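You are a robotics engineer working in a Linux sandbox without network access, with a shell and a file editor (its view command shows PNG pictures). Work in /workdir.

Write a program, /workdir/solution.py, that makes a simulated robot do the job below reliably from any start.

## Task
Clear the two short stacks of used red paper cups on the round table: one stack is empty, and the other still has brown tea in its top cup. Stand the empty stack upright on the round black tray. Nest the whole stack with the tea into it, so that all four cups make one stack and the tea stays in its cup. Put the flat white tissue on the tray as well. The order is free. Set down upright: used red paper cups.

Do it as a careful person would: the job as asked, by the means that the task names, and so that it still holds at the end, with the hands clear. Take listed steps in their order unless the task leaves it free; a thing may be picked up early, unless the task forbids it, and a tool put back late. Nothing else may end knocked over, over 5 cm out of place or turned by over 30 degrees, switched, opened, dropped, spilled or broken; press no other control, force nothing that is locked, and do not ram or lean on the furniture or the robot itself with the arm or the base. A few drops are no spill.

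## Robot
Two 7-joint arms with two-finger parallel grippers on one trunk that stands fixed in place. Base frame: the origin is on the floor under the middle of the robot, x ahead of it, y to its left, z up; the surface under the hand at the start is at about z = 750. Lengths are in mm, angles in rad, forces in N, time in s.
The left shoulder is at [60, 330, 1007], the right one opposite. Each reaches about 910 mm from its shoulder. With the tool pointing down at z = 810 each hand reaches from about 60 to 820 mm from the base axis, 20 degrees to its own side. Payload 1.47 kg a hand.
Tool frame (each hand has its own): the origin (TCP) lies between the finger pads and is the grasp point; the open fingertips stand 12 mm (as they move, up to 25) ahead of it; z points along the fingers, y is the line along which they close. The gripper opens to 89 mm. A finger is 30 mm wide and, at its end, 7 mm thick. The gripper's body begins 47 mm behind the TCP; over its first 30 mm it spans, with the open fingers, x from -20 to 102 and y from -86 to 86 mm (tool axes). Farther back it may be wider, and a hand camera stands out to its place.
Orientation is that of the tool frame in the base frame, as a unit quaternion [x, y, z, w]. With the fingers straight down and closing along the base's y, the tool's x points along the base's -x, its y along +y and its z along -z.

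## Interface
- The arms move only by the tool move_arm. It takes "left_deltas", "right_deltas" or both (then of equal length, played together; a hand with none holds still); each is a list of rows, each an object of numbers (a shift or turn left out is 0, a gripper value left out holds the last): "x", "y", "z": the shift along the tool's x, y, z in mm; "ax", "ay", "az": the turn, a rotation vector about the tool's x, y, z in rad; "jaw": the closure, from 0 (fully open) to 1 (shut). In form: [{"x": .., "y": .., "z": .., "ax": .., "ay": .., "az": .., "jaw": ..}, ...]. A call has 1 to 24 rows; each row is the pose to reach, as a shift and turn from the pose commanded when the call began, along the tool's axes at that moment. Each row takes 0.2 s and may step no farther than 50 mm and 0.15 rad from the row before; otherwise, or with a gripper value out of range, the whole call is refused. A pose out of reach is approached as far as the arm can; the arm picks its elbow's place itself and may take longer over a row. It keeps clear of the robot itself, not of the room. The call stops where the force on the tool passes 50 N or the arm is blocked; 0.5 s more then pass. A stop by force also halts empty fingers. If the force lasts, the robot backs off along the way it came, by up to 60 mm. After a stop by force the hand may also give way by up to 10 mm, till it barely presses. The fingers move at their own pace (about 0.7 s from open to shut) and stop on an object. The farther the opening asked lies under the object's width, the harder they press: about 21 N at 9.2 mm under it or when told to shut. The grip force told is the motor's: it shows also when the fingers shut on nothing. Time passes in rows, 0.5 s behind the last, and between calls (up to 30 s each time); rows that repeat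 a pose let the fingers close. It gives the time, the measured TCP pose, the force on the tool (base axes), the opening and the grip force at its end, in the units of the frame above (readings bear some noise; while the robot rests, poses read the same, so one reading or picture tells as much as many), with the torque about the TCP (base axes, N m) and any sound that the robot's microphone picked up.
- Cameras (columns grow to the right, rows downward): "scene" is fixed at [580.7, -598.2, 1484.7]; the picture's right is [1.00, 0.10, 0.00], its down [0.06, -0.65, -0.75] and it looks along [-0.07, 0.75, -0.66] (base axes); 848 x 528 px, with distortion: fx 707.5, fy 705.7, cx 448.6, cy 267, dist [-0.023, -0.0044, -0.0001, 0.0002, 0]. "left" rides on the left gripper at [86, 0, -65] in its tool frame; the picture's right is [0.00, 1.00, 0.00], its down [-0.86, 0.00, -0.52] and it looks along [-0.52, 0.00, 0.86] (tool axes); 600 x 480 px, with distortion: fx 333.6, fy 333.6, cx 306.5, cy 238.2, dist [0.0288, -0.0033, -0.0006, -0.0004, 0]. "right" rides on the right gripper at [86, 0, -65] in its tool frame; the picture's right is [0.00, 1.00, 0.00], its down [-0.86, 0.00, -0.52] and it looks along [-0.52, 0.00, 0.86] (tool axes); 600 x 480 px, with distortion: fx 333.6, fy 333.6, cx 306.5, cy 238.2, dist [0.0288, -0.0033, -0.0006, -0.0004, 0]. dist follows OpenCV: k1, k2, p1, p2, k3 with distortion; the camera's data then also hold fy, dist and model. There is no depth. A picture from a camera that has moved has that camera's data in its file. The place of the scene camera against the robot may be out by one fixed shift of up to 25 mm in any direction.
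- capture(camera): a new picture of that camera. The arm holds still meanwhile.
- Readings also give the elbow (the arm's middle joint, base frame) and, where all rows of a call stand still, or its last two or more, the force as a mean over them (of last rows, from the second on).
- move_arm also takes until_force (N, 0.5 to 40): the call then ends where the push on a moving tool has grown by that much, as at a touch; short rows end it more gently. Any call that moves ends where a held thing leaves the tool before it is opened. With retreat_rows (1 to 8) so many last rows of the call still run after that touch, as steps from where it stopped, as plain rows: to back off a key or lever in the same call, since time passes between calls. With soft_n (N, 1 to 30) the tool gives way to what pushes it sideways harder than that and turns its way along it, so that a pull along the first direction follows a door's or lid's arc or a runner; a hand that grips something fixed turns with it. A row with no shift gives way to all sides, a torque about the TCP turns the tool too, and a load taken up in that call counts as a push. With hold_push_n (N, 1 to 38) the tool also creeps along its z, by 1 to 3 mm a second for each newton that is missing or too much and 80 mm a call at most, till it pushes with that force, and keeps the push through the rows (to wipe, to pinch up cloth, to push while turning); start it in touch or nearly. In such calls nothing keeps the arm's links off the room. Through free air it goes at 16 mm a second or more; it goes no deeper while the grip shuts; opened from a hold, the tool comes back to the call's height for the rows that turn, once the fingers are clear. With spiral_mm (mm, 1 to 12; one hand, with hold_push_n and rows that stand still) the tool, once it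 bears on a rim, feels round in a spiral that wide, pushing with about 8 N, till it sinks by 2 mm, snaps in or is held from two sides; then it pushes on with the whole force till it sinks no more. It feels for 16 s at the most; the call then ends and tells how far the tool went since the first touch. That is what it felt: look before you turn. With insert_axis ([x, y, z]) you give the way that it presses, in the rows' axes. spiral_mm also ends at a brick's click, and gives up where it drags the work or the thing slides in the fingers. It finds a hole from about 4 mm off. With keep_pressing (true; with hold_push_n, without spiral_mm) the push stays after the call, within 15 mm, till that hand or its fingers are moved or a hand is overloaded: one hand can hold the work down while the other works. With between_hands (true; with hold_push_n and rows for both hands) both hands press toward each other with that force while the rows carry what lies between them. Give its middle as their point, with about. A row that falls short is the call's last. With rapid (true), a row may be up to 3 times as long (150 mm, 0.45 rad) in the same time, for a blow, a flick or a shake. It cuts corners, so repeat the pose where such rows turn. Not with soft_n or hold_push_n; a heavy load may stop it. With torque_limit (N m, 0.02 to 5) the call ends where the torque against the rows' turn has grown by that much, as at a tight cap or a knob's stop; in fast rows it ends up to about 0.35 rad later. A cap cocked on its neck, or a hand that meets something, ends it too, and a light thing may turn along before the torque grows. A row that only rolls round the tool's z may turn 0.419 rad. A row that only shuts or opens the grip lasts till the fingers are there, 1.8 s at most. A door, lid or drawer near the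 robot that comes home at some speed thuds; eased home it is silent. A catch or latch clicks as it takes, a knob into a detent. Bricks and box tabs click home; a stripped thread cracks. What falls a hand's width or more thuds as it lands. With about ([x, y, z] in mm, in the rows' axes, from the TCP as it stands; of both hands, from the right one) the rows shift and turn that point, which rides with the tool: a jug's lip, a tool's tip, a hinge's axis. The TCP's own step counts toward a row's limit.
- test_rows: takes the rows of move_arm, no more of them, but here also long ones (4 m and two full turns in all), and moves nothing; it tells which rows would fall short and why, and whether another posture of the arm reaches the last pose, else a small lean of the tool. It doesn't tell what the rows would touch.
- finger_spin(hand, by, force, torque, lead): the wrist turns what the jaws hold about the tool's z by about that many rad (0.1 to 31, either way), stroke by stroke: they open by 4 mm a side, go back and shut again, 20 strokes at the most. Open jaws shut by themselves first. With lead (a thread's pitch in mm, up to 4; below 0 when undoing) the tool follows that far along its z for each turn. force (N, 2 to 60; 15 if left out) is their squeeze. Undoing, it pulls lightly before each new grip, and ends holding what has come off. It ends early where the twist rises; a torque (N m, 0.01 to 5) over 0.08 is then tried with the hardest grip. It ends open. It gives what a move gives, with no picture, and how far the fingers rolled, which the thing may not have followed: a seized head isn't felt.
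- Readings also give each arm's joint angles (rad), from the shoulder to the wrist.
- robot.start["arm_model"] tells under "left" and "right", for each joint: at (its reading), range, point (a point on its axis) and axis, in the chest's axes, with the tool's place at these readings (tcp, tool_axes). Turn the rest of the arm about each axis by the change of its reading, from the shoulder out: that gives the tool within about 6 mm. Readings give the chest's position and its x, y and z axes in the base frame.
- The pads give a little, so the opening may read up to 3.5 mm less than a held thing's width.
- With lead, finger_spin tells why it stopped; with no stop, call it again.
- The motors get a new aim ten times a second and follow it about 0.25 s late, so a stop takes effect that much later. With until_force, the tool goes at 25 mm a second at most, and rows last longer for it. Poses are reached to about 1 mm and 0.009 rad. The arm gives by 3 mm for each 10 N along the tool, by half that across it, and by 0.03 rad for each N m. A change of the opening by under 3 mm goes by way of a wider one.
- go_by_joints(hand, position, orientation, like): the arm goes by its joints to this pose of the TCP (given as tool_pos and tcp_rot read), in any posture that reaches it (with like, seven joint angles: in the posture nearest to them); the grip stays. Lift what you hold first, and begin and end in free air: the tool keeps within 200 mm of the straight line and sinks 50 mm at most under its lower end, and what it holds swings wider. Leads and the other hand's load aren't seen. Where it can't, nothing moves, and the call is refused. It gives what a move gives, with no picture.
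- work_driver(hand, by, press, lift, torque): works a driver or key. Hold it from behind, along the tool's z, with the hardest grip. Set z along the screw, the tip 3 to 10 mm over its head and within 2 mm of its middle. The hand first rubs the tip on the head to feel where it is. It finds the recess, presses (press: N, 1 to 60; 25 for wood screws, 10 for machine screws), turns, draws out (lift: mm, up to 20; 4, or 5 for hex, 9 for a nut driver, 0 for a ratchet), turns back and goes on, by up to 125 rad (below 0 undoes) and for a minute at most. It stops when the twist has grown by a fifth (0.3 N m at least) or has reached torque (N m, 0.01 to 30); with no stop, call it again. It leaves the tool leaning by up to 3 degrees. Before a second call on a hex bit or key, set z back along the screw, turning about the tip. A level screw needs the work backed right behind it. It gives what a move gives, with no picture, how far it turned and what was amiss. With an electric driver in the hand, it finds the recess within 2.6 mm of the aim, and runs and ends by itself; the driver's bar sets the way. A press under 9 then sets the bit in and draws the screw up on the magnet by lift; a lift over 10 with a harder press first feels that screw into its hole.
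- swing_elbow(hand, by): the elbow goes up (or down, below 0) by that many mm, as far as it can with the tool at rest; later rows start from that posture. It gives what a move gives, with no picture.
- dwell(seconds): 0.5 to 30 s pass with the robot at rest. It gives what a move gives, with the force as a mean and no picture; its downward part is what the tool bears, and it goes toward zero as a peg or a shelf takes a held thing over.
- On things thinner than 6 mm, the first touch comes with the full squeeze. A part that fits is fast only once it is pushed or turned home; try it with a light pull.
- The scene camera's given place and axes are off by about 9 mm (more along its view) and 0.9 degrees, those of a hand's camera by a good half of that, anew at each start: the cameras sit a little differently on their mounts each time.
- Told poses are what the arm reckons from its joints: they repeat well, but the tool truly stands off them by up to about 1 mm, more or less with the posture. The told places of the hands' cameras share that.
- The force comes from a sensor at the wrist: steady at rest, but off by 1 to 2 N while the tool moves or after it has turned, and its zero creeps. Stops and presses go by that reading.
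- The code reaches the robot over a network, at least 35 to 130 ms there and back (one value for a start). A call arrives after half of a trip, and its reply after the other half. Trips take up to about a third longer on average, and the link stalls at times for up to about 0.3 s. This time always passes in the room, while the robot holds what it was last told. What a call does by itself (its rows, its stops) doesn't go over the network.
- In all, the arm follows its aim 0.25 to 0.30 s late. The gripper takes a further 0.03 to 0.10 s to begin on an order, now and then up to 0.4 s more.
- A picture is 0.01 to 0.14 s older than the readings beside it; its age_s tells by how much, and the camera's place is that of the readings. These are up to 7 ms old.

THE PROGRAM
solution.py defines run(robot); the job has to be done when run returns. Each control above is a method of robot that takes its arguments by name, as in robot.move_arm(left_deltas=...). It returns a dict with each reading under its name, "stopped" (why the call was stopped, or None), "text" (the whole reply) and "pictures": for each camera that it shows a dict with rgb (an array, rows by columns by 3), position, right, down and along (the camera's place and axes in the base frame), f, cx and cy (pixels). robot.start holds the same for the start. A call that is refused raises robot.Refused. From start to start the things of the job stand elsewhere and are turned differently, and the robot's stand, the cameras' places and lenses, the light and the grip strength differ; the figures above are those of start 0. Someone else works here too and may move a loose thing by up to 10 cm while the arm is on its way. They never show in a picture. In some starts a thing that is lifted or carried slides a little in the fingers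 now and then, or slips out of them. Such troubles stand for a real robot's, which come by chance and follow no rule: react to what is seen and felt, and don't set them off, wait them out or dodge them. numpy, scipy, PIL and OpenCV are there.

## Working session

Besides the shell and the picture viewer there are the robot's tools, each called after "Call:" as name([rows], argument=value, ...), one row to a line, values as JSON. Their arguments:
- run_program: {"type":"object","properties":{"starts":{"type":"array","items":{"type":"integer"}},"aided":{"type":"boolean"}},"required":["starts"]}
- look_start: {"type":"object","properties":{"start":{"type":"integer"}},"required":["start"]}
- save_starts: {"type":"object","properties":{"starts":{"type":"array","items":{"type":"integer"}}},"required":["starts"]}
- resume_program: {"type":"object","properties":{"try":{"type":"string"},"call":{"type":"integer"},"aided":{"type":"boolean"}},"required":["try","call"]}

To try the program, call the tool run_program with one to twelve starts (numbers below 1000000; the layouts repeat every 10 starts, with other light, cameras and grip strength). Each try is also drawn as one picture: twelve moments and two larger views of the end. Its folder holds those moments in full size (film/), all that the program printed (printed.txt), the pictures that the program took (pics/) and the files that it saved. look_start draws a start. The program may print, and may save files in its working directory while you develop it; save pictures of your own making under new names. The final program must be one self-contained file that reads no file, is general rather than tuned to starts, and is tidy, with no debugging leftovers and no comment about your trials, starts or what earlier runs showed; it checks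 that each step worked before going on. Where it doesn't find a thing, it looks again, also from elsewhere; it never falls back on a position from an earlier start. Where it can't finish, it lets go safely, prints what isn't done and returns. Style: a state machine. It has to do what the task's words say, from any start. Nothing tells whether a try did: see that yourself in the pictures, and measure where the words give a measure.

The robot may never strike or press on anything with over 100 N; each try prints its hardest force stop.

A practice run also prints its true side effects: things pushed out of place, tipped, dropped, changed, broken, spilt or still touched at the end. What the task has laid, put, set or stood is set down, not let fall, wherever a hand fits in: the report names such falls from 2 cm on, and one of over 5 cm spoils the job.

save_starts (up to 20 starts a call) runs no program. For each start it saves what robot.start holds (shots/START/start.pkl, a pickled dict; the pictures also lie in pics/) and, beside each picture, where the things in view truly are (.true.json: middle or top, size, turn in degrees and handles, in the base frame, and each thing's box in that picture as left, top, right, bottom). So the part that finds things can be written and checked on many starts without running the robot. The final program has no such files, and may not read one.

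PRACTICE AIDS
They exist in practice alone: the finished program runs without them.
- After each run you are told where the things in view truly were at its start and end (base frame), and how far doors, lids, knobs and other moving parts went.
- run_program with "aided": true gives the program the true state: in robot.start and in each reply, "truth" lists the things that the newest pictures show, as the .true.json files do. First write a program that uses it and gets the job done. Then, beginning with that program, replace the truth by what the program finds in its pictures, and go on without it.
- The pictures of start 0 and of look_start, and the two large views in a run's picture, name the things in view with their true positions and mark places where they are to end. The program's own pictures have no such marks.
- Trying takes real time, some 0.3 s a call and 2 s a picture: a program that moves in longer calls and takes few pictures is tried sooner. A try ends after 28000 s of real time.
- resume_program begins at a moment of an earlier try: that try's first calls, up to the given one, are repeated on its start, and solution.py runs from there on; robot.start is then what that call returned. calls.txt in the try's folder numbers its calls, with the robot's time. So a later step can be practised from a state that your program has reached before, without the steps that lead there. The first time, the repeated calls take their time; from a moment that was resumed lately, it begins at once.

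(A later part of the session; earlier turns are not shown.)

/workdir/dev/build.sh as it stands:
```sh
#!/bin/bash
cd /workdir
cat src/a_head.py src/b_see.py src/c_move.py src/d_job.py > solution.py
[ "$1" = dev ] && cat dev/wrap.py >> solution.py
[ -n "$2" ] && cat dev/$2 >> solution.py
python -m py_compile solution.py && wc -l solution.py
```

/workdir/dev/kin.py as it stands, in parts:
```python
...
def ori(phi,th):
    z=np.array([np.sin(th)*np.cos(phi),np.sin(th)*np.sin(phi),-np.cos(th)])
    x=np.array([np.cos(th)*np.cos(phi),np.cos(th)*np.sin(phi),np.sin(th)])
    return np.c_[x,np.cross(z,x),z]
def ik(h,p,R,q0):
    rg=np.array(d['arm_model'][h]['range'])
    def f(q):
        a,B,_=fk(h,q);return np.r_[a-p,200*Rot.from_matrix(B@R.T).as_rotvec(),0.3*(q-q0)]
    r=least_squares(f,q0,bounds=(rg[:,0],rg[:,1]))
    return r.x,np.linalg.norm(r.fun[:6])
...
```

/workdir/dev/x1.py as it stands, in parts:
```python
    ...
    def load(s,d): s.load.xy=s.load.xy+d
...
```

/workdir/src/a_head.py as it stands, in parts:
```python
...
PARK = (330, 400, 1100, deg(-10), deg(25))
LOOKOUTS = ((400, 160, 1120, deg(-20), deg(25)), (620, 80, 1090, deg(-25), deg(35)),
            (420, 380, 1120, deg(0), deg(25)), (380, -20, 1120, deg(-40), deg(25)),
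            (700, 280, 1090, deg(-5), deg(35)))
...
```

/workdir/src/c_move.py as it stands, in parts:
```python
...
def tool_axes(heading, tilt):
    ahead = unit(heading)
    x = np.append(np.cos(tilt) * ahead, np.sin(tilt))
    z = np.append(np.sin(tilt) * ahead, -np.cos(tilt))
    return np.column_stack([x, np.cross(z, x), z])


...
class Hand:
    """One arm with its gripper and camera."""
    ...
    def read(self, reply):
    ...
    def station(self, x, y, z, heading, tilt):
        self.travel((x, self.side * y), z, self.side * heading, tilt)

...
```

Call:
run_program(starts=[100,101,102,103,104,105,106,107,108,109])

```text
start 100: the program ran to its end; ended at 142 s after 82 calls; force stops 0; side effects: none; picture: runs/013_start100/film.png
truly, at the start (base frame, mm): used paper cup middle [420.0, -46.0, 804.0], turned 15.0 degrees; round tray middle [753.0, 113.0, 762.0], turned -6.0 degrees; used paper cup middle [413.0, 52.0, 804.0], turned 120.0 degrees; cup a top [420.0, -46.0, 764.0], turned -90.0 degrees; used tissue middle [365.0, 246.0, 750.0], its own corners [[270.0, 341.0, 750.0], [270.0, 151.0, 750.0], [460.0, 151.0, 750.0], [460.0, 341.0, 750.0]], 100% lying open; lipstick-stained paper cup middle [420.0, -46.0, 811.0], turned -90.0 degrees; paper cup of cold tea middle [413.0, 52.0, 811.0], turned -90.0 degrees
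truly, at the end (base frame, mm): used paper cup middle [687.0, 70.0, 808.0], turned -41.0 degrees; round tray middle [753.0, 113.0, 762.0], turned -6.0 degrees; used paper cup middle [687.0, 70.0, 822.0], turned 103.0 degrees; cup a top [687.0, 70.0, 768.0], turned -146.0 degrees; used tissue middle [794.0, 134.0, 764.0], its own corners [[727.0, 209.0, 760.0], [766.0, 62.0, 755.0], [900.0, 99.0, 754.0], [850.0, 170.0, 754.0]], 47% lying open
Done.

start 101: the program ran to its end; ended at 146 s after 83 calls; force stops 0; side effects: none; picture: runs/013_start101/film.png
truly, at the start (base frame, mm): used paper cup middle [470.0, -46.0, 804.0], turned 15.0 degrees; round tray middle [776.0, -9.0, 762.0], turned 14.0 degrees; used paper cup middle [463.0, 52.0, 804.0], turned 120.0 degrees; cup a top [470.0, -46.0, 764.0], turned -90.0 degrees; used tissue middle [415.0, 246.0, 750.0], its own corners [[320.0, 341.0, 750.0], [320.0, 151.0, 750.0], [510.0, 151.0, 750.0], [510.0, 341.0, 750.0]], 100% lying open; paper cup of cold tea middle [463.0, 52.0, 811.0], turned -90.0 degrees; lipstick-stained paper cup middle [470.0, -46.0, 811.0], turned -90.0 degrees
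truly, at the end (base frame, mm): used paper cup middle [678.0, -3.0, 808.0], turned -42.0 degrees; round tray middle [776.0, -9.0, 762.0], turned 14.0 degrees; used paper cup middle [677.0, -3.0, 822.0], turned 108.0 degrees; cup a top [677.0, -3.0, 768.0], turned -147.0 degrees; used tissue middle [811.0, -27.0, 770.0], its own corners [[738.0, 17.0, 775.0], [785.0, -104.0, 759.0], [887.0, -13.0, 754.0], [854.0, -88.0, 754.0]], 39% lying open
Done.

start 102: the program ran to its end; ended at 26 s after 23 calls; force stops 0; side effects: none; picture: runs/013_start102/film.png
truly, at the start (base frame, mm): used paper cup middle [420.0, -46.0, 804.0], turned 15.0 degrees; round tray middle [735.0, 112.0, 762.0], turned -167.0 degrees; used paper cup middle [413.0, 52.0, 804.0], turned 120.0 degrees; cup a top [420.0, -46.0, 764.0], turned -90.0 degrees; used tissue middle [365.0, 246.0, 750.0], its own corners [[270.0, 341.0, 750.0], [270.0, 151.0, 750.0], [460.0, 151.0, 750.0], [460.0, 341.0, 750.0]], 100% lying open; lipstick-stained paper cup middle [420.0, -46.0, 811.0], turned -90.0 degrees; paper cup of cold tea middle [413.0, 52.0, 811.0], turned -90.0 degrees
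truly, at the end (base frame, mm): used paper cup middle [420.0, -46.0, 804.0], turned 15.0 degrees; round tray middle [735.0, 112.0, 762.0], turned -167.0 degrees; used paper cup middle [413.0, 52.0, 804.0], turned 120.0 degrees; cup a top [420.0, -46.0, 764.0], turned -90.0 degrees; used tissue middle [365.0, 246.0, 750.0], its own corners [[270.0, 341.0, 750.0], [270.0, 151.0, 750.0], [460.0, 151.0, 750.0], [460.0, 341.0, 750.0]], 100% lying open; paper cup of cold tea middle [413.0, 52.0, 811.0], turned -90.0 degrees
SURVEY: the left hand fell short of its aim
SURVEY: the left hand fell short of its aim
SURVEY: the left hand fell short of its aim
SURVEY: the left hand fell short of its aim
SURVEY: the left hand fell short of its aim
SURVEY: the left hand fell short of its aim
SURVEY: the left hand fell short of its aim
SURVEY: the left hand fell short of its aim
SURVEY: the left hand fell short of its aim
SURVEY: the left hand fell short of its aim
SURVEY: the left hand fell short of its aim
SURVEY: the left hand fell short of its aim
SURVEY: the left hand fell short of its aim
SURVEY: the left hand fell short of its aim
SURVEY: the left hand fell short of its aim
SURVEY: the left hand fell short of its aim
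SURVEY: the left hand fell short of its aim
SURVEY: the left hand fell short of its aim
SURVEY: the left hand fell short of its aim
SURVEY: the left hand fell short of its aim
Parking: the left hand fell short of its aim
Not done: the tissue is not seen on the tray; no stack is seen standing on the tray; the four cups are not seen as one stack with the tea on top.

start 103: the program ran to its end; ended at 156 s after 83 calls; force stops 0; side effects: none; picture: runs/013_start103/film.png
truly, at the start (base frame, mm): used paper cup middle [420.0, -46.0, 804.0], turned 15.0 degrees; round tray middle [712.0, -4.0, 762.0], turned -113.0 degrees; used paper cup middle [413.0, 52.0, 804.0], turned 120.0 degrees; used tissue middle [365.0, 246.0, 750.0], its own corners [[270.0, 341.0, 750.0], [270.0, 151.0, 750.0], [460.0, 151.0, 750.0], [460.0, 341.0, 750.0]], 100% lying open; lipstick-stained paper cup middle [420.0, -46.0, 811.0], turned -90.0 degrees; paper cup of cold tea middle [413.0, 52.0, 811.0], turned -90.0 degrees
truly, at the end (base frame, mm): used paper cup middle [645.0, -37.0, 808.0], turned -47.0 degrees; round tray middle [712.0, -4.0, 762.0], turned -113.0 degrees; used paper cup middle [644.0, -37.0, 822.0], turned 99.0 degrees; cup a top [644.0, -37.0, 768.0], turned -152.0 degrees; used tissue middle [752.0, 8.0, 767.0], its own corners [[688.0, 83.0, 754.0], [715.0, -45.0, 764.0], [826.0, -46.0, 754.0], [814.0, -9.0, 756.0]], 37% lying open
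Done.

start 104: the program ran to its end; ended at 143 s after 83 calls; force stops 0; side effects: none; picture: runs/013_start104/film.png
truly, at the start (base frame, mm): used paper cup middle [420.0, -46.0, 804.0], turned 15.0 degrees; round tray middle [683.0, 32.0, 762.0], turned -175.0 degrees; used paper cup middle [413.0, 52.0, 804.0], turned 120.0 degrees; cup a top [420.0, -46.0, 764.0], turned -90.0 degrees; used tissue middle [365.0, 246.0, 750.0], its own corners [[270.0, 341.0, 750.0], [270.0, 151.0, 750.0], [460.0, 151.0, 750.0], [460.0, 341.0, 750.0]], 100% lying open; lipstick-stained paper cup middle [420.0, -46.0, 811.0], turned -90.0 degrees; paper cup of cold tea middle [413.0, 52.0, 811.0], turned -90.0 degrees
truly, at the end (base frame, mm): used paper cup middle [608.0, -18.0, 808.0], turned -34.0 degrees; round tray middle [683.0, 32.0, 762.0], turned -175.0 degrees; used paper cup middle [608.0, -18.0, 822.0], turned 103.0 degrees; cup a top [608.0, -18.0, 768.0], turned -139.0 degrees; used tissue middle [710.0, 37.0, 767.0], its own corners [[645.0, 69.0, 754.0], [684.0, -39.0, 761.0], [786.0, 74.0, 755.0], [744.0, -23.0, 760.0]], 37% lying open
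Done.

start 105: the program ran to its end; ended at 148 s after 83 calls; force stops 0; side effects: none; picture: runs/013_start105/film.png
truly, at the start (base frame, mm): used paper cup middle [470.0, -46.0, 804.0], turned 15.0 degrees; round tray middle [777.0, -38.0, 762.0], turned -4.0 degrees; used paper cup middle [463.0, 52.0, 804.0], turned 120.0 degrees; cup a top [470.0, -46.0, 764.0], turned -90.0 degrees; used tissue middle [415.0, 246.0, 750.0], its own corners [[320.0, 341.0, 750.0], [320.0, 151.0, 750.0], [510.0, 151.0, 750.0], [510.0, 341.0, 750.0]], 100% lying open; lipstick-stained paper cup middle [470.0, -46.0, 811.0], turned -90.0 degrees; paper cup of cold tea middle [463.0, 52.0, 811.0], turned -90.0 degrees
truly, at the end (base frame, mm): used paper cup middle [703.0, -71.0, 808.0], turned -49.0 degrees; round tray middle [777.0, -38.0, 762.0], turned -4.0 degrees; used paper cup middle [703.0, -70.0, 822.0], turned 101.0 degrees; cup a top [703.0, -70.0, 768.0], turned -154.0 degrees; used tissue middle [820.0, -12.0, 768.0], its own corners [[774.0, 30.0, 776.0], [791.0, -64.0, 768.0], [844.0, -78.0, 762.0], [909.0, 25.0, 756.0]], 36% lying open
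Done.

start 106: the program ran to its end; ended at 147 s after 82 calls; force stops 0; side effects: none; picture: runs/013_start106/film.png
truly, at the start (base frame, mm): used paper cup middle [420.0, -46.0, 804.0], turned 15.0 degrees; round tray middle [718.0, 67.0, 762.0], turned -102.0 degrees; used paper cup middle [413.0, 52.0, 804.0], turned 120.0 degrees; cup a top [420.0, -46.0, 764.0], turned -90.0 degrees; used tissue middle [365.0, 246.0, 750.0], its own corners [[270.0, 341.0, 750.0], [270.0, 151.0, 750.0], [460.0, 151.0, 750.0], [460.0, 341.0, 750.0]], 100% lying open; lipstick-stained paper cup middle [420.0, -46.0, 811.0], turned -90.0 degrees; paper cup of cold tea middle [413.0, 52.0, 811.0], turned -90.0 degrees
truly, at the end (base frame, mm): used paper cup middle [653.0, 28.0, 808.0], turned -32.0 degrees; round tray middle [718.0, 67.0, 762.0], turned -102.0 degrees; used paper cup middle [653.0, 27.0, 822.0], turned 103.0 degrees; cup a top [653.0, 27.0, 768.0], turned -137.0 degrees; used tissue middle [761.0, 85.0, 766.0], its own corners [[686.0, 113.0, 754.0], [721.0, -3.0, 756.0], [841.0, 52.0, 756.0], [807.0, 105.0, 757.0]], 43% lying open
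Done.

start 107: the program ran to its end; ended at 142 s after 83 calls; force stops 0; side effects: none; picture: runs/013_start107/film.png
truly, at the start (base frame, mm): used paper cup middle [420.0, -46.0, 804.0], turned 15.0 degrees; round tray middle [714.0, 111.0, 762.0], turned -70.0 degrees; used paper cup middle [413.0, 52.0, 804.0], turned 120.0 degrees; cup a top [420.0, -46.0, 764.0], turned -90.0 degrees; used tissue middle [365.0, 246.0, 750.0], its own corners [[270.0, 341.0, 750.0], [270.0, 151.0, 750.0], [460.0, 151.0, 750.0], [460.0, 341.0, 750.0]], 100% lying open; lipstick-stained paper cup middle [420.0, -46.0, 811.0], turned -90.0 degrees; paper cup of cold tea middle [413.0, 52.0, 811.0], turned -90.0 degrees
truly, at the end (base frame, mm): used paper cup middle [638.0, 74.0, 808.0], turned -32.0 degrees; round tray middle [714.0, 111.0, 762.0], turned -70.0 degrees; used paper cup middle [638.0, 74.0, 822.0], turned 107.0 degrees; cup a top [638.0, 73.0, 768.0], turned -137.0 degrees; used tissue middle [747.0, 132.0, 767.0], its own corners [[669.0, 187.0, 754.0], [717.0, 52.0, 760.0], [837.0, 145.0, 756.0], [776.0, 92.0, 772.0]], 43% lying open
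Done.

start 108: the program ran to its end; ended at 153 s after 83 calls; force stops 0; side effects: none; picture: runs/013_start108/film.png
truly, at the start (base frame, mm): used paper cup middle [470.0, 4.0, 804.0], turned 15.0 degrees; round tray middle [762.0, -100.0, 762.0], turned -165.0 degrees; used paper cup middle [463.0, 102.0, 804.0], turned 120.0 degrees; cup a top [470.0, 4.0, 764.0], turned -90.0 degrees; used tissue middle [415.0, 296.0, 750.0], its own corners [[320.0, 391.0, 750.0], [320.0, 201.0, 750.0], [510.0, 201.0, 750.0], [510.0, 391.0, 750.0]], 100% lying open; paper cup of cold tea middle [463.0, 102.0, 811.0], turned -90.0 degrees; lipstick-stained paper cup middle [470.0, 4.0, 811.0], turned -90.0 degrees
truly, at the end (base frame, mm): used paper cup middle [687.0, -59.0, 808.0], turned -51.0 degrees; round tray middle [762.0, -100.0, 762.0], turned -165.0 degrees; used paper cup middle [687.0, -59.0, 822.0], turned 95.0 degrees; cup a top [687.0, -59.0, 768.0], turned -156.0 degrees; used tissue middle [776.0, -115.0, 769.0], its own corners [[767.0, -54.0, 768.0], [712.0, -151.0, 754.0], [843.0, -107.0, 758.0], [830.0, -139.0, 763.0]], 29% lying open
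Done.

start 109: the program ran to its end; ended at 147 s after 83 calls; force stops 0; side effects: none; picture: runs/013_start109/film.png
truly, at the start (base frame, mm): used paper cup middle [420.0, -46.0, 804.0], turned 15.0 degrees; round tray middle [742.0, 54.0, 762.0], turned 175.0 degrees; used paper cup middle [413.0, 52.0, 804.0], turned 120.0 degrees; cup a top [420.0, -46.0, 764.0], turned -90.0 degrees; used tissue middle [365.0, 246.0, 750.0], its own corners [[270.0, 341.0, 750.0], [270.0, 151.0, 750.0], [460.0, 151.0, 750.0], [460.0, 341.0, 750.0]], 100% lying open; paper cup of cold tea middle [413.0, 52.0, 811.0], turned -90.0 degrees; lipstick-stained paper cup middle [420.0, -46.0, 811.0], turned -90.0 degrees
truly, at the end (base frame, mm): used paper cup middle [659.0, 10.0, 808.0], turned -45.0 degrees; round tray middle [742.0, 54.0, 762.0], turned 175.0 degrees; used paper cup middle [659.0, 10.0, 822.0], turned 103.0 degrees; cup a top [659.0, 10.0, 768.0], turned -150.0 degrees; used tissue middle [771.0, 54.0, 768.0], its own corners [[731.0, 122.0, 770.0], [744.0, -25.0, 754.0], [856.0, 77.0, 754.0], [830.0, 4.0, 754.0]], 42% lying open
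Done.
```

```bash
cd /workdir && ls runs/013_start102 runs/013_start102/pics | head -40; head -c 5000 runs/013_start102/calls.txt
```

```text
runs/013_start102:
calls.txt
film
film.png
pics
printed.txt
solution.py

runs/013_start102/pics:
000_left.json
000_left.png
000_right.json
000_right.png
000_scene.json
000_scene.png
1 3.3 s move_arm
2 6.3 s move_arm
3 8.8 s move_arm
4 9.6 s move_arm
5 10.5 s move_arm
6 11.4 s move_arm
7 12.2 s move_arm
8 13.1 s move_arm
9 13.9 s move_arm
10 14.8 s move_arm
11 15.7 s move_arm
12 16.5 s move_arm
13 17.4 s move_arm
14 18.2 s move_arm
15 19.1 s move_arm
16 19.9 s move_arm
17 20.8 s move_arm
18 21.6 s move_arm
19 22.5 s move_arm
20 23.4 s move_arm
21 24.2 s move_arm
22 25.1 s move_arm
23 25.9 s move_arm
```

View /workdir/runs/013_start102/film.png

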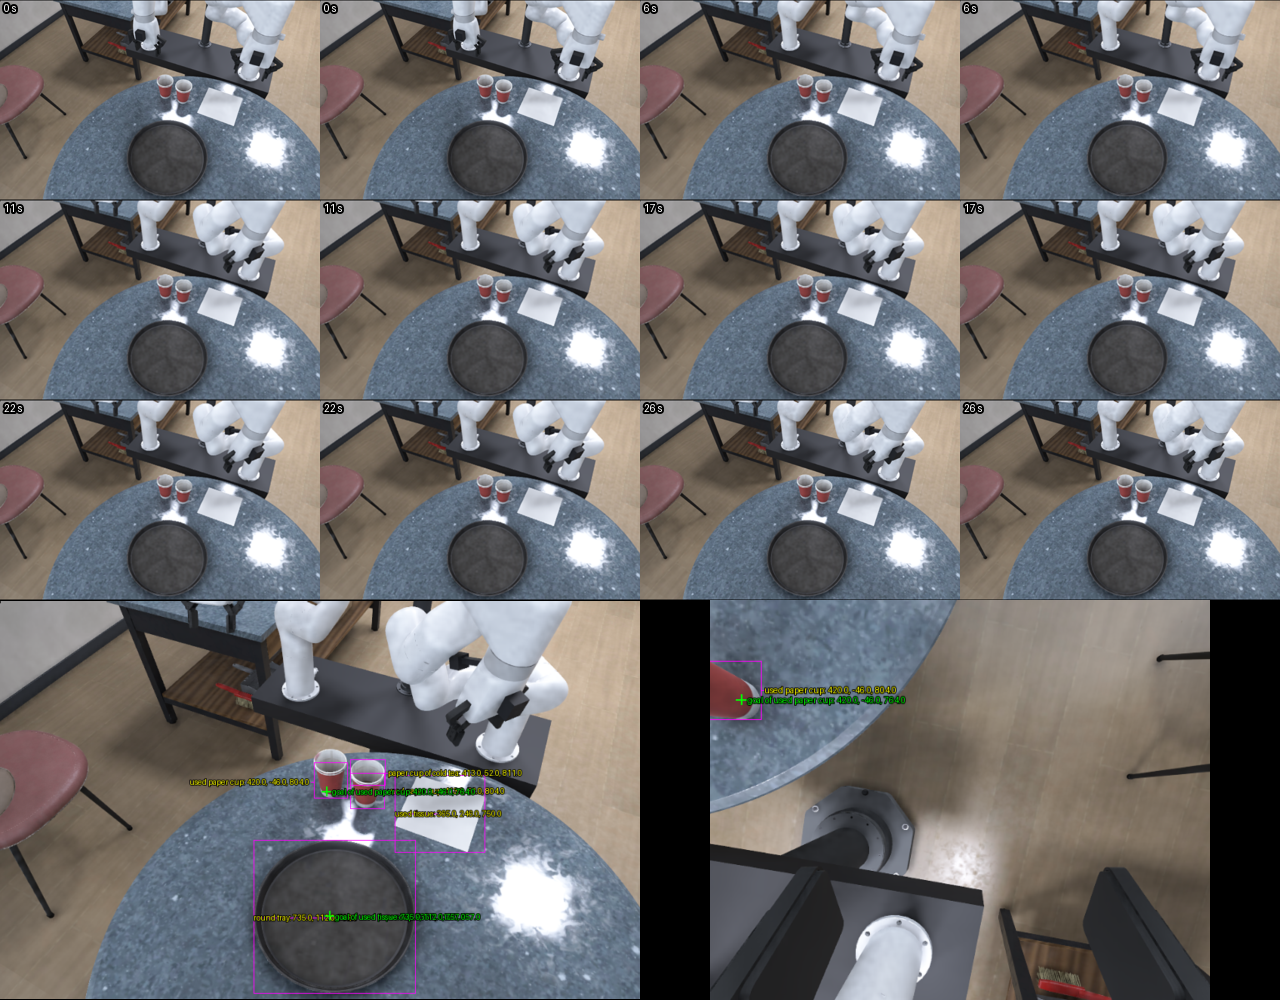

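Call:
save_starts(starts=[102])

```text
shots/102: start.pkl, pics/000_scene.true.json, pics/000_right.true.json, pics/000_left.true.json
```

```bash
cd /workdir && cat dev/kin.py; python - <<'E'
import pickle,glob,numpy as np
np.set_printoptions(precision=2,suppress=True,linewidth=200)
from scipy.spatial.transform import Rotation as R
for d in sorted(glob.glob('shots/*'),key=lambda s:int(s.split('/')[1])):
    s=pickle.load(open(d+'/start.pkl','rb'))
    print(d.split('/')[1].rjust(4),*[ (np.array(s[h+'_tool_pos']).round(0).tolist(),np.array(s[h+'_joint angles']).round(2).tolist()) for h in ('left','right')])
s=pickle.load(open('shots/102/start.pkl','rb'))
print(s.keys())
for h in ('left','right'):
    m=s['arm_model'][h]; print(h,{k:v for k,v in m.items()} if h=='left' else '')
E
```

```text
import pickle,numpy as np
from scipy.spatial.transform import Rotation as Rot
from scipy.optimize import least_squares
np.set_printoptions(precision=2,suppress=True,linewidth=200)
d=pickle.load(open('/workdir/shots/0/start.pkl','rb'))
def fk(h,q):
    m=d['arm_model'][h];R=np.eye(3);t=np.zeros(3);pts=[]
    for a,p,q0,qq in zip(m['axis'],m['point'],m['at'],q):
        a=np.array(a);a=a/np.linalg.norm(a);p=np.array(p)
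        pts.append(R@p+t+[0,0,1007])
        r=Rot.from_rotvec(a*(qq-q0)).as_matrix()
        t=R@(p-r@p)+t;R=R@r
    return R@np.array(m['tcp'])+t+[0,0,1007],R@np.array(m['tool_axes']).T,pts
def ori(phi,th):
    z=np.array([np.sin(th)*np.cos(phi),np.sin(th)*np.sin(phi),-np.cos(th)])
    x=np.array([np.cos(th)*np.cos(phi),np.cos(th)*np.sin(phi),np.sin(th)])
    return np.c_[x,np.cross(z,x),z]
def ik(h,p,R,q0):
    rg=np.array(d['arm_model'][h]['range'])
    def f(q):
        a,B,_=fk(h,q);return np.r_[a-p,200*Rot.from_matrix(B@R.T).as_rotvec(),0.3*(q-q0)]
    r=least_squares(f,q0,bounds=(rg[:,0],rg[:,1]))
    return r.x,np.linalg.norm(r.fun[:6])
if __name__=='__main__':
  for th in [0,15,25,35,45]:
    for z in [760,870,1000]:
        q=np.array([0.5,0,0,1.5,0,1.5,0.5]);best=0
        for r in range(550,950,10):
            phi=0.5
            q,e=ik('right',np.array([60+r*np.cos(phi),-330+r*np.sin(phi),z]),ori(phi,np.radians(th)),q)
            if e>1:break
            best=r;qb=q
        print(th,z,best,qb)
   0 ([417.0, 202.0, 1059.0], [1.63, -0.71, -0.93, 2.08, -0.55, 1.54, -2.28]) ([383.0, -80.0, 1081.0], [0.78, -0.24, -0.1, 1.96, -0.02, 1.42, -2.46])
   1 ([399.0, 235.0, 1085.0], [0.76, -0.47, -0.37, 2.11, -0.16, 1.47, -2.7]) ([379.0, -99.0, 1142.0], [0.86, -0.26, -0.19, 1.8, -0.05, 1.6, -2.47])
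   2 ([418.0, 198.0, 1059.0], [0.54, -0.34, -0.16, 2.11, -0.05, 1.36, -2.74]) ([498.0, -83.0, 1102.0], [0.27, 0.1, 0.26, 1.54, -0.03, 1.51, -2.61])
   3 ([347.0, 182.0, 1142.0], [1.25, -0.59, -0.5, 1.98, -0.27, 1.69, -2.35]) ([367.0, -136.0, 1123.0], [1.0, -0.4, -0.34, 1.96, -0.13, 1.56, -2.45])
   4 ([358.0, 159.0, 1119.0], [0.9, -0.46, -0.28, 2.02, -0.12, 1.56, -2.49]) ([375.0, -114.0, 1067.0], [0.95, -0.35, -0.29, 2.09, -0.1, 1.39, -2.44])
   5 ([395.0, 240.0, 1060.0], [0.52, -0.46, -0.21, 2.2, -0.09, 1.39, -2.79]) ([373.0, -118.0, 1086.0], [0.95, -0.36, -0.29, 2.04, -0.1, 1.44, -2.45])
   6 ([400.0, 233.0, 1054.0], [0.53, -0.44, -0.2, 2.21, -0.09, 1.37, -2.78]) ([447.0, -120.0, 1049.0], [0.73, -0.14, -0.22, 1.95, -0.03, 1.32, -2.62])
   7 ([315.0, 232.0, 1151.0], [1.11, -0.74, -0.42, 2.05, -0.28, 1.77, -2.4]) ([367.0, -137.0, 1140.0], [1.03, -0.39, -0.35, 1.9, -0.13, 1.61, -2.44])
   8 ([410.0, 216.0, 1084.0], [1.48, -0.65, -0.82, 2.05, -0.46, 1.57, -2.37]) ([380.0, -95.0, 1129.0], [0.83, -0.26, -0.16, 1.84, -0.04, 1.56, -2.47])
   9 ([400.0, 233.0, 1049.0], [0.83, -0.48, -0.44, 2.22, -0.2, 1.37, -2.67]) ([376.0, -109.0, 1143.0], [0.94, -0.29, -0.26, 1.83, -0.08, 1.6, -2.46])
  10 ([344.0, 187.0, 1120.0], [1.13, -0.6, -0.44, 2.08, -0.24, 1.62, -2.4]) ([453.0, -92.0, 1046.0], [0.46, -0.07, 0.08, 1.89, 0.0, 1.32, -2.6])
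  11 ([420.0, 195.0, 1071.0], [1.26, -0.45, -0.72, 2.06, -0.29, 1.44, -2.51]) ([420.0, -194.0, 1060.0], [1.14, -0.42, -0.64, 2.09, -0.25, 1.4, -2.55])
  12 ([479.0, 352.0, 1118.0], [1.58, -0.75, -1.06, 1.76, -0.65, 1.76, -2.62]) ([375.0, -112.0, 1071.0], [0.96, -0.34, -0.29, 2.07, -0.1, 1.4, -2.44])
  13 ([421.0, 192.0, 1110.0], [1.66, -0.62, -0.9, 1.91, -0.48, 1.64, -2.32]) ([376.0, -111.0, 1112.0], [0.97, -0.32, -0.3, 1.94, -0.09, 1.52, -2.44])
  14 ([339.0, 196.0, 1149.0], [1.26, -0.64, -0.5, 1.99, -0.3, 1.73, -2.34]) ([375.0, -114.0, 1133.0], [0.95, -0.32, -0.28, 1.87, -0.09, 1.57, -2.46])
  15 ([345.0, 185.0, 1116.0], [1.25, -0.63, -0.52, 2.08, -0.3, 1.62, -2.34]) ([434.0, -160.0, 1042.0], [1.44, -0.38, -0.86, 2.06, -0.29, 1.35, -2.46])
  16 ([395.0, 242.0, 1091.0], [0.78, -0.49, -0.39, 2.11, -0.18, 1.49, -2.7]) ([364.0, -144.0, 1107.0], [1.01, -0.43, -0.35, 2.03, -0.15, 1.52, -2.44])
  17 ([406.0, 223.0, 1091.0], [1.57, -0.74, -0.85, 2.04, -0.53, 1.64, -2.31]) ([374.0, -115.0, 1135.0], [1.0, -0.32, -0.31, 1.87, -0.1, 1.58, -2.45])
  18 ([362.0, 148.0, 1117.0], [1.09, -0.46, -0.41, 2.0, -0.17, 1.56, -2.42]) ([476.0, -129.0, 1054.0], [0.38, -0.06, 0.07, 1.86, 0.0, 1.34, -2.69])
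  19 ([382.0, 261.0, 1106.0], [0.56, -0.51, -0.25, 2.1, -0.12, 1.54, -2.8]) ([384.0, -79.0, 1105.0], [0.76, -0.23, -0.08, 1.88, -0.02, 1.48, -2.46])
 102 ([464.0, 315.0, 1107.0], [-1.82, -1.11, 0.92, 1.8, 0.91, 2.01, 2.35]) ([449.0, -110.0, 1058.0], [0.56, -0.11, -0.04, 1.9, -0.0, 1.35, -2.62])
dict_keys(['stopped', 'text', 'time', 'left_tool_pos', 'left_tcp_rot', 'left_ft_force', 'left_torque', 'left_grip_width', 'left_gripper_force', 'left_joint angles', 'left_elbow', 'right_tool_pos', 'right_tcp_rot', 'right_ft_force', 'right_torque', 'right_grip_width', 'right_gripper_force', 'right_joint angles', 'right_elbow', 'chest position', 'chest axes', 'pictures', 'arm_model'])
left {'at': [-1.8202, -1.11055, 0.92468, 1.79804, 0.91106, 2.01062, 2.35427], 'range': [[-3.05433, 3.05433], [-2.02458, 2.05949], [-3.05433, 3.05433], [-0.05236, 3.15905], [-3.05433, 3.05433], [-1.65806, 3.10669], [-3.05433, 3.05433]], 'point': [[60.0, 330.0, 0.0], [60.0, 330.0, 0.0], [124.8, 75.6, 130.2], [161.9, 99.6, 158.5], [410.1, 261.2, 347.2], [410.1, 261.2, 347.2], [463.8, 315.0, 250.2]], 'axis': [[0.0, 0.0, -1.0], [-0.9691, -0.2468, 0.0], [-0.2211, 0.8682, -0.4442], [-0.671, 0.1951, 0.7153], [-0.6397, -0.6401, -0.4255], [-0.7074, 0.7068, 0.0004], [0.0005, -0.0001, 1.0]], 'slides': [False, False, False, False, False, False, False], 'tcp': [463.7, 315.0, 100.4], 'tool_axes': [[-1.0, 0.0015, 0.0005], [0.0015, 1.0, 0.0001], [-0.0005, 0.0001, -1.0]]}
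right 
```

Call:
save_starts(starts=[200,201,202,203,204,205,206,207,208,209,210,211,212,213,214,215,216,217,218,219])

```text
shots/200: start.pkl, pics/000_scene.true.json, pics/000_right.true.json, pics/000_left.true.json
shots/201: start.pkl, pics/000_scene.true.json, pics/000_right.true.json, pics/000_left.true.json
shots/202: start.pkl, pics/000_scene.true.json, pics/000_right.true.json, pics/000_left.true.json
shots/203: start.pkl, pics/000_scene.true.json, pics/000_right.true.json, pics/000_left.true.json
shots/204: start.pkl, pics/000_scene.true.json, pics/000_right.true.json, pics/000_left.true.json
shots/205: start.pkl, pics/000_scene.true.json, pics/000_right.true.json, pics/000_left.true.json
shots/206: start.pkl, pics/000_scene.true.json, pics/000_right.true.json, pics/000_left.true.json
shots/207: start.pkl, pics/000_scene.true.json, pics/000_right.true.json, pics/000_left.true.json
shots/208: start.pkl, pics/000_scene.true.json, pics/000_right.true.json, pics/000_left.true.json
shots/209: start.pkl, pics/000_scene.true.json, pics/000_right.true.json, pics/000_left.true.json
shots/210: start.pkl, pics/000_scene.true.json, pics/000_right.true.json, pics/000_left.true.json
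shots/211: start.pkl, pics/000_scene.true.json, pics/000_right.true.json, pics/000_left.true.json
shots/212: start.pkl, pics/000_scene.true.json, pics/000_right.true.json, pics/000_left.true.json
shots/213: start.pkl, pics/000_scene.true.json, pics/000_right.true.json, pics/000_left.true.json
shots/214: start.pkl, pics/000_scene.true.json, pics/000_right.true.json, pics/000_left.true.json
shots/215: start.pkl, pics/000_scene.true.json, pics/000_right.true.json, pics/000_left.true.json
shots/216: start.pkl, pics/000_scene.true.json, pics/000_right.true.json, pics/000_left.true.json
shots/217: start.pkl, pics/000_scene.true.json, pics/000_right.true.json, pics/000_left.true.json
shots/218: start.pkl, pics/000_scene.true.json, pics/000_right.true.json, pics/000_left.true.json
shots/219: start.pkl, pics/000_scene.true.json, pics/000_right.true.json, pics/000_left.true.json
```

Call:
save_starts(starts=[220,221,222,223,224,225,226,227,228,229,230,231,232,233,234,235,236,237,238,239])

```text
shots/220: start.pkl, pics/000_scene.true.json, pics/000_right.true.json, pics/000_left.true.json
shots/221: start.pkl, pics/000_scene.true.json, pics/000_right.true.json, pics/000_left.true.json
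shots/222: start.pkl, pics/000_scene.true.json, pics/000_right.true.json, pics/000_left.true.json
shots/223: start.pkl, pics/000_scene.true.json, pics/000_right.true.json, pics/000_left.true.json
shots/224: start.pkl, pics/000_scene.true.json, pics/000_right.true.json, pics/000_left.true.json
shots/225: start.pkl, pics/000_scene.true.json, pics/000_right.true.json, pics/000_left.true.json
shots/226: start.pkl, pics/000_scene.true.json, pics/000_right.true.json, pics/000_left.true.json
shots/227: start.pkl, pics/000_scene.true.json, pics/000_right.true.json, pics/000_left.true.json
shots/228: start.pkl, pics/000_scene.true.json, pics/000_right.true.json, pics/000_left.true.json
shots/229: start.pkl, pics/000_scene.true.json, pics/000_right.true.json, pics/000_left.true.json
shots/230: start.pkl, pics/000_scene.true.json, pics/000_right.true.json, pics/000_left.true.json
shots/231: start.pkl, pics/000_scene.true.json, pics/000_right.true.json, pics/000_left.true.json
shots/232: start.pkl, pics/000_scene.true.json, pics/000_right.true.json, pics/000_left.true.json
shots/233: start.pkl, pics/000_scene.true.json, pics/000_right.true.json, pics/000_left.true.json
shots/234: start.pkl, pics/000_scene.true.json, pics/000_right.true.json, pics/000_left.true.json
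shots/235: start.pkl, pics/000_scene.true.json, pics/000_right.true.json, pics/000_left.true.json
shots/236: start.pkl, pics/000_scene.true.json, pics/000_right.true.json, pics/000_left.true.json
shots/237: start.pkl, pics/000_scene.true.json, pics/000_right.true.json, pics/000_left.true.json
shots/238: start.pkl, pics/000_scene.true.json, pics/000_right.true.json, pics/000_left.true.json
shots/239: start.pkl, pics/000_scene.true.json, pics/000_right.true.json, pics/000_left.true.json
```

Call:
save_starts(starts=[240,241,242,243,244,245,246,247,248,249,250,251,252,253,254,255,256,257,258,259])

```text
shots/240: start.pkl, pics/000_scene.true.json, pics/000_right.true.json, pics/000_left.true.json
shots/241: start.pkl, pics/000_scene.true.json, pics/000_right.true.json, pics/000_left.true.json
shots/242: start.pkl, pics/000_scene.true.json, pics/000_right.true.json, pics/000_left.true.json
shots/243: start.pkl, pics/000_scene.true.json, pics/000_right.true.json, pics/000_left.true.json
shots/244: start.pkl, pics/000_scene.true.json, pics/000_right.true.json, pics/000_left.true.json
shots/245: start.pkl, pics/000_scene.true.json, pics/000_right.true.json, pics/000_left.true.json
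shots/246: start.pkl, pics/000_scene.true.json, pics/000_right.true.json, pics/000_left.true.json
shots/247: start.pkl, pics/000_scene.true.json, pics/000_right.true.json, pics/000_left.true.json
shots/248: start.pkl, pics/000_scene.true.json, pics/000_right.true.json, pics/000_left.true.json
shots/249: start.pkl, pics/000_scene.true.json, pics/000_right.true.json, pics/000_left.true.json
shots/250: start.pkl, pics/000_scene.true.json, pics/000_right.true.json, pics/000_left.true.json
shots/251: start.pkl, pics/000_scene.true.json, pics/000_right.true.json, pics/000_left.true.json
shots/252: start.pkl, pics/000_scene.true.json, pics/000_right.true.json, pics/000_left.true.json
shots/253: start.pkl, pics/000_scene.true.json, pics/000_right.true.json, pics/000_left.true.json
shots/254: start.pkl, pics/000_scene.true.json, pics/000_right.true.json, pics/000_left.true.json
shots/255: start.pkl, pics/000_scene.true.json, pics/000_right.true.json, pics/000_left.true.json
shots/256: start.pkl, pics/000_scene.true.json, pics/000_right.true.json, pics/000_left.true.json
shots/257: start.pkl, pics/000_scene.true.json, pics/000_right.true.json, pics/000_left.true.json
shots/258: start.pkl, pics/000_scene.true.json, pics/000_right.true.json, pics/000_left.true.json
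shots/259: start.pkl, pics/000_scene.true.json, pics/000_right.true.json, pics/000_left.true.json
```

Call:
save_starts(starts=[262,272,282,292,302,312,322,332,342,352,362,372,382,392,402,412,422,432,442,452])

```text
shots/262: start.pkl, pics/000_scene.true.json, pics/000_right.true.json, pics/000_left.true.json
shots/272: start.pkl, pics/000_scene.true.json, pics/000_right.true.json, pics/000_left.true.json
shots/282: start.pkl, pics/000_scene.true.json, pics/000_right.true.json, pics/000_left.true.json
shots/292: start.pkl, pics/000_scene.true.json, pics/000_right.true.json, pics/000_left.true.json
shots/302: start.pkl, pics/000_scene.true.json, pics/000_right.true.json, pics/000_left.true.json
shots/312: start.pkl, pics/000_scene.true.json, pics/000_right.true.json, pics/000_left.true.json
shots/322: start.pkl, pics/000_scene.true.json, pics/000_right.true.json, pics/000_left.true.json
shots/332: start.pkl, pics/000_scene.true.json, pics/000_right.true.json, pics/000_left.true.json
shots/342: start.pkl, pics/000_scene.true.json, pics/000_right.true.json, pics/000_left.true.json
shots/352: start.pkl, pics/000_scene.true.json, pics/000_right.true.json, pics/000_left.true.json
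shots/362: start.pkl, pics/000_scene.true.json, pics/000_right.true.json, pics/000_left.true.json
shots/372: start.pkl, pics/000_scene.true.json, pics/000_right.true.json, pics/000_left.true.json
shots/382: start.pkl, pics/000_scene.true.json, pics/000_right.true.json, pics/000_left.true.json
shots/392: start.pkl, pics/000_scene.true.json, pics/000_right.true.json, pics/000_left.true.json
shots/402: start.pkl, pics/000_scene.true.json, pics/000_right.true.json, pics/000_left.true.json
shots/412: start.pkl, pics/000_scene.true.json, pics/000_right.true.json, pics/000_left.true.json
shots/422: start.pkl, pics/000_scene.true.json, pics/000_right.true.json, pics/000_left.true.json
shots/432: start.pkl, pics/000_scene.true.json, pics/000_right.true.json, pics/000_left.true.json
shots/442: start.pkl, pics/000_scene.true.json, pics/000_right.true.json, pics/000_left.true.json
shots/452: start.pkl, pics/000_scene.true.json, pics/000_right.true.json, pics/000_left.true.json
```

```bash
cd /workdir && python - <<'E'
import pickle,glob,numpy as np,json
np.set_printoptions(precision=2,suppress=True,linewidth=200)
Q={'left':[],'right':[]};N=[];P={'left':[],'right':[]};T=[]
for d in sorted(glob.glob('shots/*'),key=lambda s:int(s.split('/')[1])):
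    s=pickle.load(open(d+'/start.pkl','rb'));N.append(int(d.split('/')[1]))
    for h in Q: Q[h].append(s[h+'_joint angles']);P[h].append(list(s[h+'_tool_pos'])+list(s[h+'_tcp_rot']))
    t=json.load(open(d+'/pics/000_scene.true.json'))
    t=t['things'] if isinstance(t,dict) else t
    T.append({o['name']:o.get('centre') for o in t})
N=np.array(N)
for h in Q:
    q=np.array(Q[h]);p=np.array(P[h]);print(h,len(q));print(' median',np.median(q,0));print(' pos range',p.min(0),p.max(0))
    odd=np.abs(q-np.median(q,0)).max(1)>1.0
    for n,a,b in zip(N[odd],q[odd],p[odd]): print('  ',n,a,b[:3])
    print(' rest',q[~odd].min(0),q[~odd].max(0))
for k in T[0]:
    v=np.array([t[k] for t in T if t.get(k)]);print(k,len(v),v.min(0) if len(v) else '',v.max(0) if len(v) else '')
E
```

```text
left 101
 median [ 1.07 -0.56 -0.42  2.06 -0.22  1.56 -2.51]
 pos range [ 315.2  143.  1042.1   -0.     1.    -0.    -0. ] [ 512.9  359.1 1151.2    0.     1.     0.     0. ]
   102 [-1.82 -1.11  0.93  1.8   0.91  2.01  2.35] [ 463.7  314.9 1107.4]
   249 [-1.09 -0.65  0.9   2.13  0.5   1.47  2.78] [ 436.2  291.9 1045.7]
   252 [-1.14 -0.56  0.9   2.07  0.43  1.46  2.76] [ 450.   323.2 1057.5]
 rest [ 0.53 -0.8  -1.21  1.74 -0.7   1.31 -2.8 ] [ 1.8  -0.3  -0.11  2.26 -0.05  1.78 -2.27]
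right 101
 median [ 0.94 -0.29 -0.28  1.96 -0.09  1.49 -2.46]
 pos range [ 357.7 -194.5 1041.4   -0.     1.    -0.    -0. ] [ 498.4  -70.8 1150.8    0.     1.     0.     0. ]
 rest [ 0.27 -0.64 -0.97  1.44 -0.49  1.32 -2.69] [ 1.64  0.1   0.26  2.12  0.01  1.63 -2.31]
used paper cup 101 [413.  52. 804.] [463. 102. 804.]
round tray 101 [ 683. -100.  762.] [777. 113. 762.]
cup a 0  
used tissue 101 [365. 246. 750.] [415. 296. 750.]
lipstick-stained paper cup 101 [420. -46. 811.] [470.   4. 811.]
paper cup of cold tea 101 [413.  52. 811.] [463. 102. 811.]
```

```bash
cd /workdir && cat > dev/x2.py <<'E'
def run(robot):
    hands=[Hand(robot,'right'),Hand(robot,'left')]
    def q(h,rep): return np.round(rep[h.name+'_joint angles'],2).tolist(),np.round(rep[h.name+'_elbow']).tolist()
    for h in hands:
        x,y,z,hd,t=PARK
        quat=Rotation.from_matrix(tool_axes(h.side*hd,t)).as_quat().tolist()
        try:
            rep=robot.go_by_joints(hand=h.name,position=[x,h.side*y,z],orientation=quat,like=[0.0,-0.7,0.0,2.0,0.0,1.0,0.0])
        except robot.Refused as e:
            print(h.name,'refused',e);continue
        h.read(rep);print(h.name,rep['time'],rep['stopped'],h.pos,np.degrees([h.heading,h.tilt]),q(h,rep))
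    for h in hands:
        for lk in LOOKOUTS+(PARK,):
            try: h.station(*lk)
            except Setback as e: print('  !!',e)
            rep=robot.dwell(seconds=0.5)
            if robot.start['left_joint angles'][0]<-1.5: print('  ',h.name,h.pos,q(h,rep))
E
dev/build.sh dev x2.py; python - <<'E'
exec(open('/workdir/dev/kin.py').read().split("if __name__")[0])
for h,s in (('left',1),('right',-1)):
    for q0 in ([0,-0.5,0,2,0,1.0,0],[0.5,-0.5,-0.3,2,-0.2,1.2,0.3]):
        print(h,ik(h,np.array([330,400*s,1100.]),ori(np.radians(-10*s),np.radians(25)),np.array(q0,float)))
E
```

```text
985 solution.py
left (array([-0.02, -1.06, -0.23,  2.55, -0.06,  1.23, -0.35]), np.float64(0.0005451444385777963))
left (array([ 0.35, -1.17, -0.41,  2.54, -0.36,  1.3 , -0.05]), np.float64(0.0006329188313265744))
right (array([-0.02, -1.06, -0.23,  2.55, -0.06,  1.23, -0.35]), np.float64(0.0005450115637448327))
right (array([ 0.35, -1.17, -0.41,  2.54, -0.36,  1.3 , -0.05]), np.float64(0.0006328406888611801))
```

Call:
run_program(starts=[102,249,252,0], aided=true)

```text
start 102: the program ran to its end; ended at 58 s after 26 calls; force stops 0; side effects: none; picture: runs/019_start102/film.png
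truly, at the start (base frame, mm): used paper cup middle [420.0, -46.0, 804.0], turned 15.0 degrees; round tray middle [735.0, 112.0, 762.0], turned -167.0 degrees; used paper cup middle [413.0, 52.0, 804.0], turned 120.0 degrees; cup a top [420.0, -46.0, 764.0], turned -90.0 degrees; used tissue middle [365.0, 246.0, 750.0], its own corners [[270.0, 341.0, 750.0], [270.0, 151.0, 750.0], [460.0, 151.0, 750.0], [460.0, 341.0, 750.0]], 100% lying open; lipstick-stained paper cup middle [420.0, -46.0, 811.0], turned -90.0 degrees; paper cup of cold tea middle [413.0, 52.0, 811.0], turned -90.0 degrees
truly, at the end (base frame, mm): used paper cup middle [420.0, -46.0, 804.0], turned 15.0 degrees; round tray middle [735.0, 112.0, 762.0], turned -167.0 degrees; used paper cup middle [413.0, 52.0, 804.0], turned 120.0 degrees; cup a top [420.0, -46.0, 764.0], turned -90.0 degrees; used tissue middle [365.0, 246.0, 750.0], its own corners [[270.0, 341.0, 750.0], [270.0, 151.0, 750.0], [460.0, 151.0, 750.0], [460.0, 341.0, 750.0]], 100% lying open
right 3.8 None [ 329.8 -400.2 1099.8] [10.  24.9] ([0.47, -1.22, -0.45, 2.53, -0.45, 1.34, 0.04], [-160.0, -468.0, 1152.0])
left 7.2 None [ 329.7  400.1 1099.5] [-10.2  24.9] ([0.47, -1.22, -0.45, 2.53, -0.45, 1.34, 0.03], [-160.0, 468.0, 1152.0])
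   right [ 400.5 -160.4 1120.7] ([0.74, -0.68, -0.17, 2.33, -0.24, 1.06, 0.3], [-41.0, -434.0, 1267.0])
   right [ 619.5  -80.5 1090.1] ([0.77, 0.03, -0.36, 1.91, 0.04, 0.59, -0.04], [114.0, -303.0, 1298.0])
   right [ 421.1 -379.  1119.7] ([0.45, -0.82, -0.41, 2.36, -0.37, 1.12, 0.18], [-94.0, -428.0, 1242.0])
   right [ 380.3   19.2 1119. ] ([0.89, -0.34, -0.03, 2.11, -0.1, 0.95, 0.2], [30.0, -369.0, 1301.0])
   right [ 699.7 -278.5 1091.6] ([0.5, 0.14, -0.45, 1.78, 0.11, 0.62, -0.09], [148.0, -308.0, 1290.0])
   right [ 331.2 -400.3 1100. ] ([0.27, -1.13, -0.38, 2.54, -0.29, 1.27, -0.12], [-171.0, -415.0, 1175.0])
   left [ 401.1  161.2 1121.6] ([0.73, -0.68, -0.17, 2.33, -0.23, 1.06, 0.3], [-42.0, 433.0, 1267.0])
   left [ 619.6   78.7 1089.6] ([0.8, 0.04, -0.39, 1.9, 0.04, 0.6, -0.05], [116.0, 301.0, 1298.0])
   left [ 418.9  379.6 1119.6] ([0.45, -0.82, -0.41, 2.36, -0.37, 1.14, 0.18], [-95.0, 427.0, 1242.0])
   left [ 381.4  -18.3 1119.7] ([0.88, -0.34, -0.02, 2.1, -0.1, 0.96, 0.2], [29.0, 368.0, 1301.0])
   left [ 700.2  277.4 1089.6] ([0.53, 0.14, -0.48, 1.79, 0.12, 0.61, -0.09], [148.0, 306.0, 1290.0])
   left [ 329.5  399.3 1100.5] ([0.28, -1.14, -0.38, 2.54, -0.3, 1.28, -0.11], [-172.0, 416.0, 1173.0])

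start 249: the program ran to its end; ended at 54 s after 26 calls; force stops 0; side effects: none; picture: runs/019_start249/film.png
truly, at the start (base frame, mm): used paper cup middle [420.0, -46.0, 804.0], turned 15.0 degrees; round tray middle [742.0, 54.0, 762.0], turned 175.0 degrees; used paper cup middle [413.0, 52.0, 804.0], turned 120.0 degrees; cup a top [420.0, -46.0, 764.0], turned -90.0 degrees; used tissue middle [365.0, 246.0, 750.0], its own corners [[270.0, 341.0, 750.0], [270.0, 151.0, 750.0], [460.0, 151.0, 750.0], [460.0, 341.0, 750.0]], 100% lying open; lipstick-stained paper cup middle [420.0, -46.0, 811.0], turned -90.0 degrees; paper cup of cold tea middle [413.0, 52.0, 811.0], turned -90.0 degrees
truly, at the end (base frame, mm): used paper cup middle [420.0, -46.0, 804.0], turned 15.0 degrees; round tray middle [742.0, 54.0, 762.0], turned 175.0 degrees; used paper cup middle [413.0, 52.0, 804.0], turned 120.0 degrees; cup a top [420.0, -46.0, 764.0], turned -90.0 degrees; used tissue middle [365.0, 246.0, 750.0], its own corners [[270.0, 341.0, 750.0], [270.0, 151.0, 750.0], [460.0, 151.0, 750.0], [460.0, 341.0, 750.0]], 100% lying open
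right 3.7 None [ 330.3 -399.9 1100.2] [10.  24.9] ([0.47, -1.22, -0.45, 2.52, -0.45, 1.34, 0.04], [-160.0, -468.0, 1153.0])
left 7.6 None [ 330.3  400.2 1099.8] [-10.   24.9] ([0.47, -1.22, -0.45, 2.52, -0.44, 1.34, 0.03], [-160.0, 468.0, 1153.0])

start 252: the program ran to its end; ended at 56 s after 26 calls; force stops 0; side effects: none; picture: runs/019_start252/film.png
truly, at the start (base frame, mm): used paper cup middle [420.0, -46.0, 804.0], turned 15.0 degrees; round tray middle [735.0, 112.0, 762.0], turned -167.0 degrees; used paper cup middle [413.0, 52.0, 804.0], turned 120.0 degrees; cup a top [420.0, -46.0, 764.0], turned -90.0 degrees; used tissue middle [365.0, 246.0, 750.0], its own corners [[270.0, 341.0, 750.0], [270.0, 151.0, 750.0], [460.0, 151.0, 750.0], [460.0, 341.0, 750.0]], 100% lying open; lipstick-stained paper cup middle [420.0, -46.0, 811.0], turned -90.0 degrees; paper cup of cold tea middle [413.0, 52.0, 811.0], turned -90.0 degrees
truly, at the end (base frame, mm): used paper cup middle [420.0, -46.0, 804.0], turned 15.0 degrees; round tray middle [735.0, 112.0, 762.0], turned -167.0 degrees; used paper cup middle [413.0, 52.0, 804.0], turned 120.0 degrees; cup a top [420.0, -46.0, 764.0], turned -90.0 degrees; used tissue middle [365.0, 246.0, 750.0], its own corners [[270.0, 341.0, 750.0], [270.0, 151.0, 750.0], [460.0, 151.0, 750.0], [460.0, 341.0, 750.0]], 100% lying open
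right 3.7 None [ 329.8 -399.9 1100.2] [10.1 25. ] ([0.47, -1.22, -0.45, 2.53, -0.45, 1.34, 0.04], [-161.0, -468.0, 1152.0])
left 7.5 None [ 330.1  399.9 1099.6] [-10.2  24.9] ([0.47, -1.22, -0.46, 2.52, -0.45, 1.34, 0.03], [-160.0, 468.0, 1152.0])

start 0: the program ran to its end; ended at 56 s after 26 calls; force stops 0; side effects: none; picture: runs/019_start0/film.png
truly, at the start (base frame, mm): used paper cup middle [420.0, -46.0, 804.0], turned 15.0 degrees; round tray middle [753.0, 113.0, 762.0], turned -6.0 degrees; used paper cup middle [413.0, 52.0, 804.0], turned 120.0 degrees; cup a top [420.0, -46.0, 764.0], turned -90.0 degrees; used tissue middle [365.0, 246.0, 750.0], its own corners [[270.0, 341.0, 750.0], [270.0, 151.0, 750.0], [460.0, 151.0, 750.0], [460.0, 341.0, 750.0]], 100% lying open; lipstick-stained paper cup middle [420.0, -46.0, 811.0], turned -90.0 degrees; paper cup of cold tea middle [413.0, 52.0, 811.0], turned -90.0 degrees
truly, at the end (base frame, mm): used paper cup middle [420.0, -46.0, 804.0], turned 15.0 degrees; round tray middle [753.0, 113.0, 762.0], turned -6.0 degrees; used paper cup middle [413.0, 52.0, 804.0], turned 120.0 degrees; cup a top [420.0, -46.0, 764.0], turned -90.0 degrees; used tissue middle [365.0, 246.0, 750.0], its own corners [[270.0, 341.0, 750.0], [270.0, 151.0, 750.0], [460.0, 151.0, 750.0], [460.0, 341.0, 750.0]], 100% lying open
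right 3.6 None [ 329.7 -400.1 1100.1] [10.1 24.8] ([0.47, -1.22, -0.45, 2.52, -0.44, 1.35, 0.03], [-160.0, -467.0, 1153.0])
left 7.0 None [ 329.6  399.7 1100. ] [-9.8 25. ] ([0.46, -1.22, -0.45, 2.53, -0.44, 1.34, 0.04], [-161.0, 466.0, 1152.0])
```

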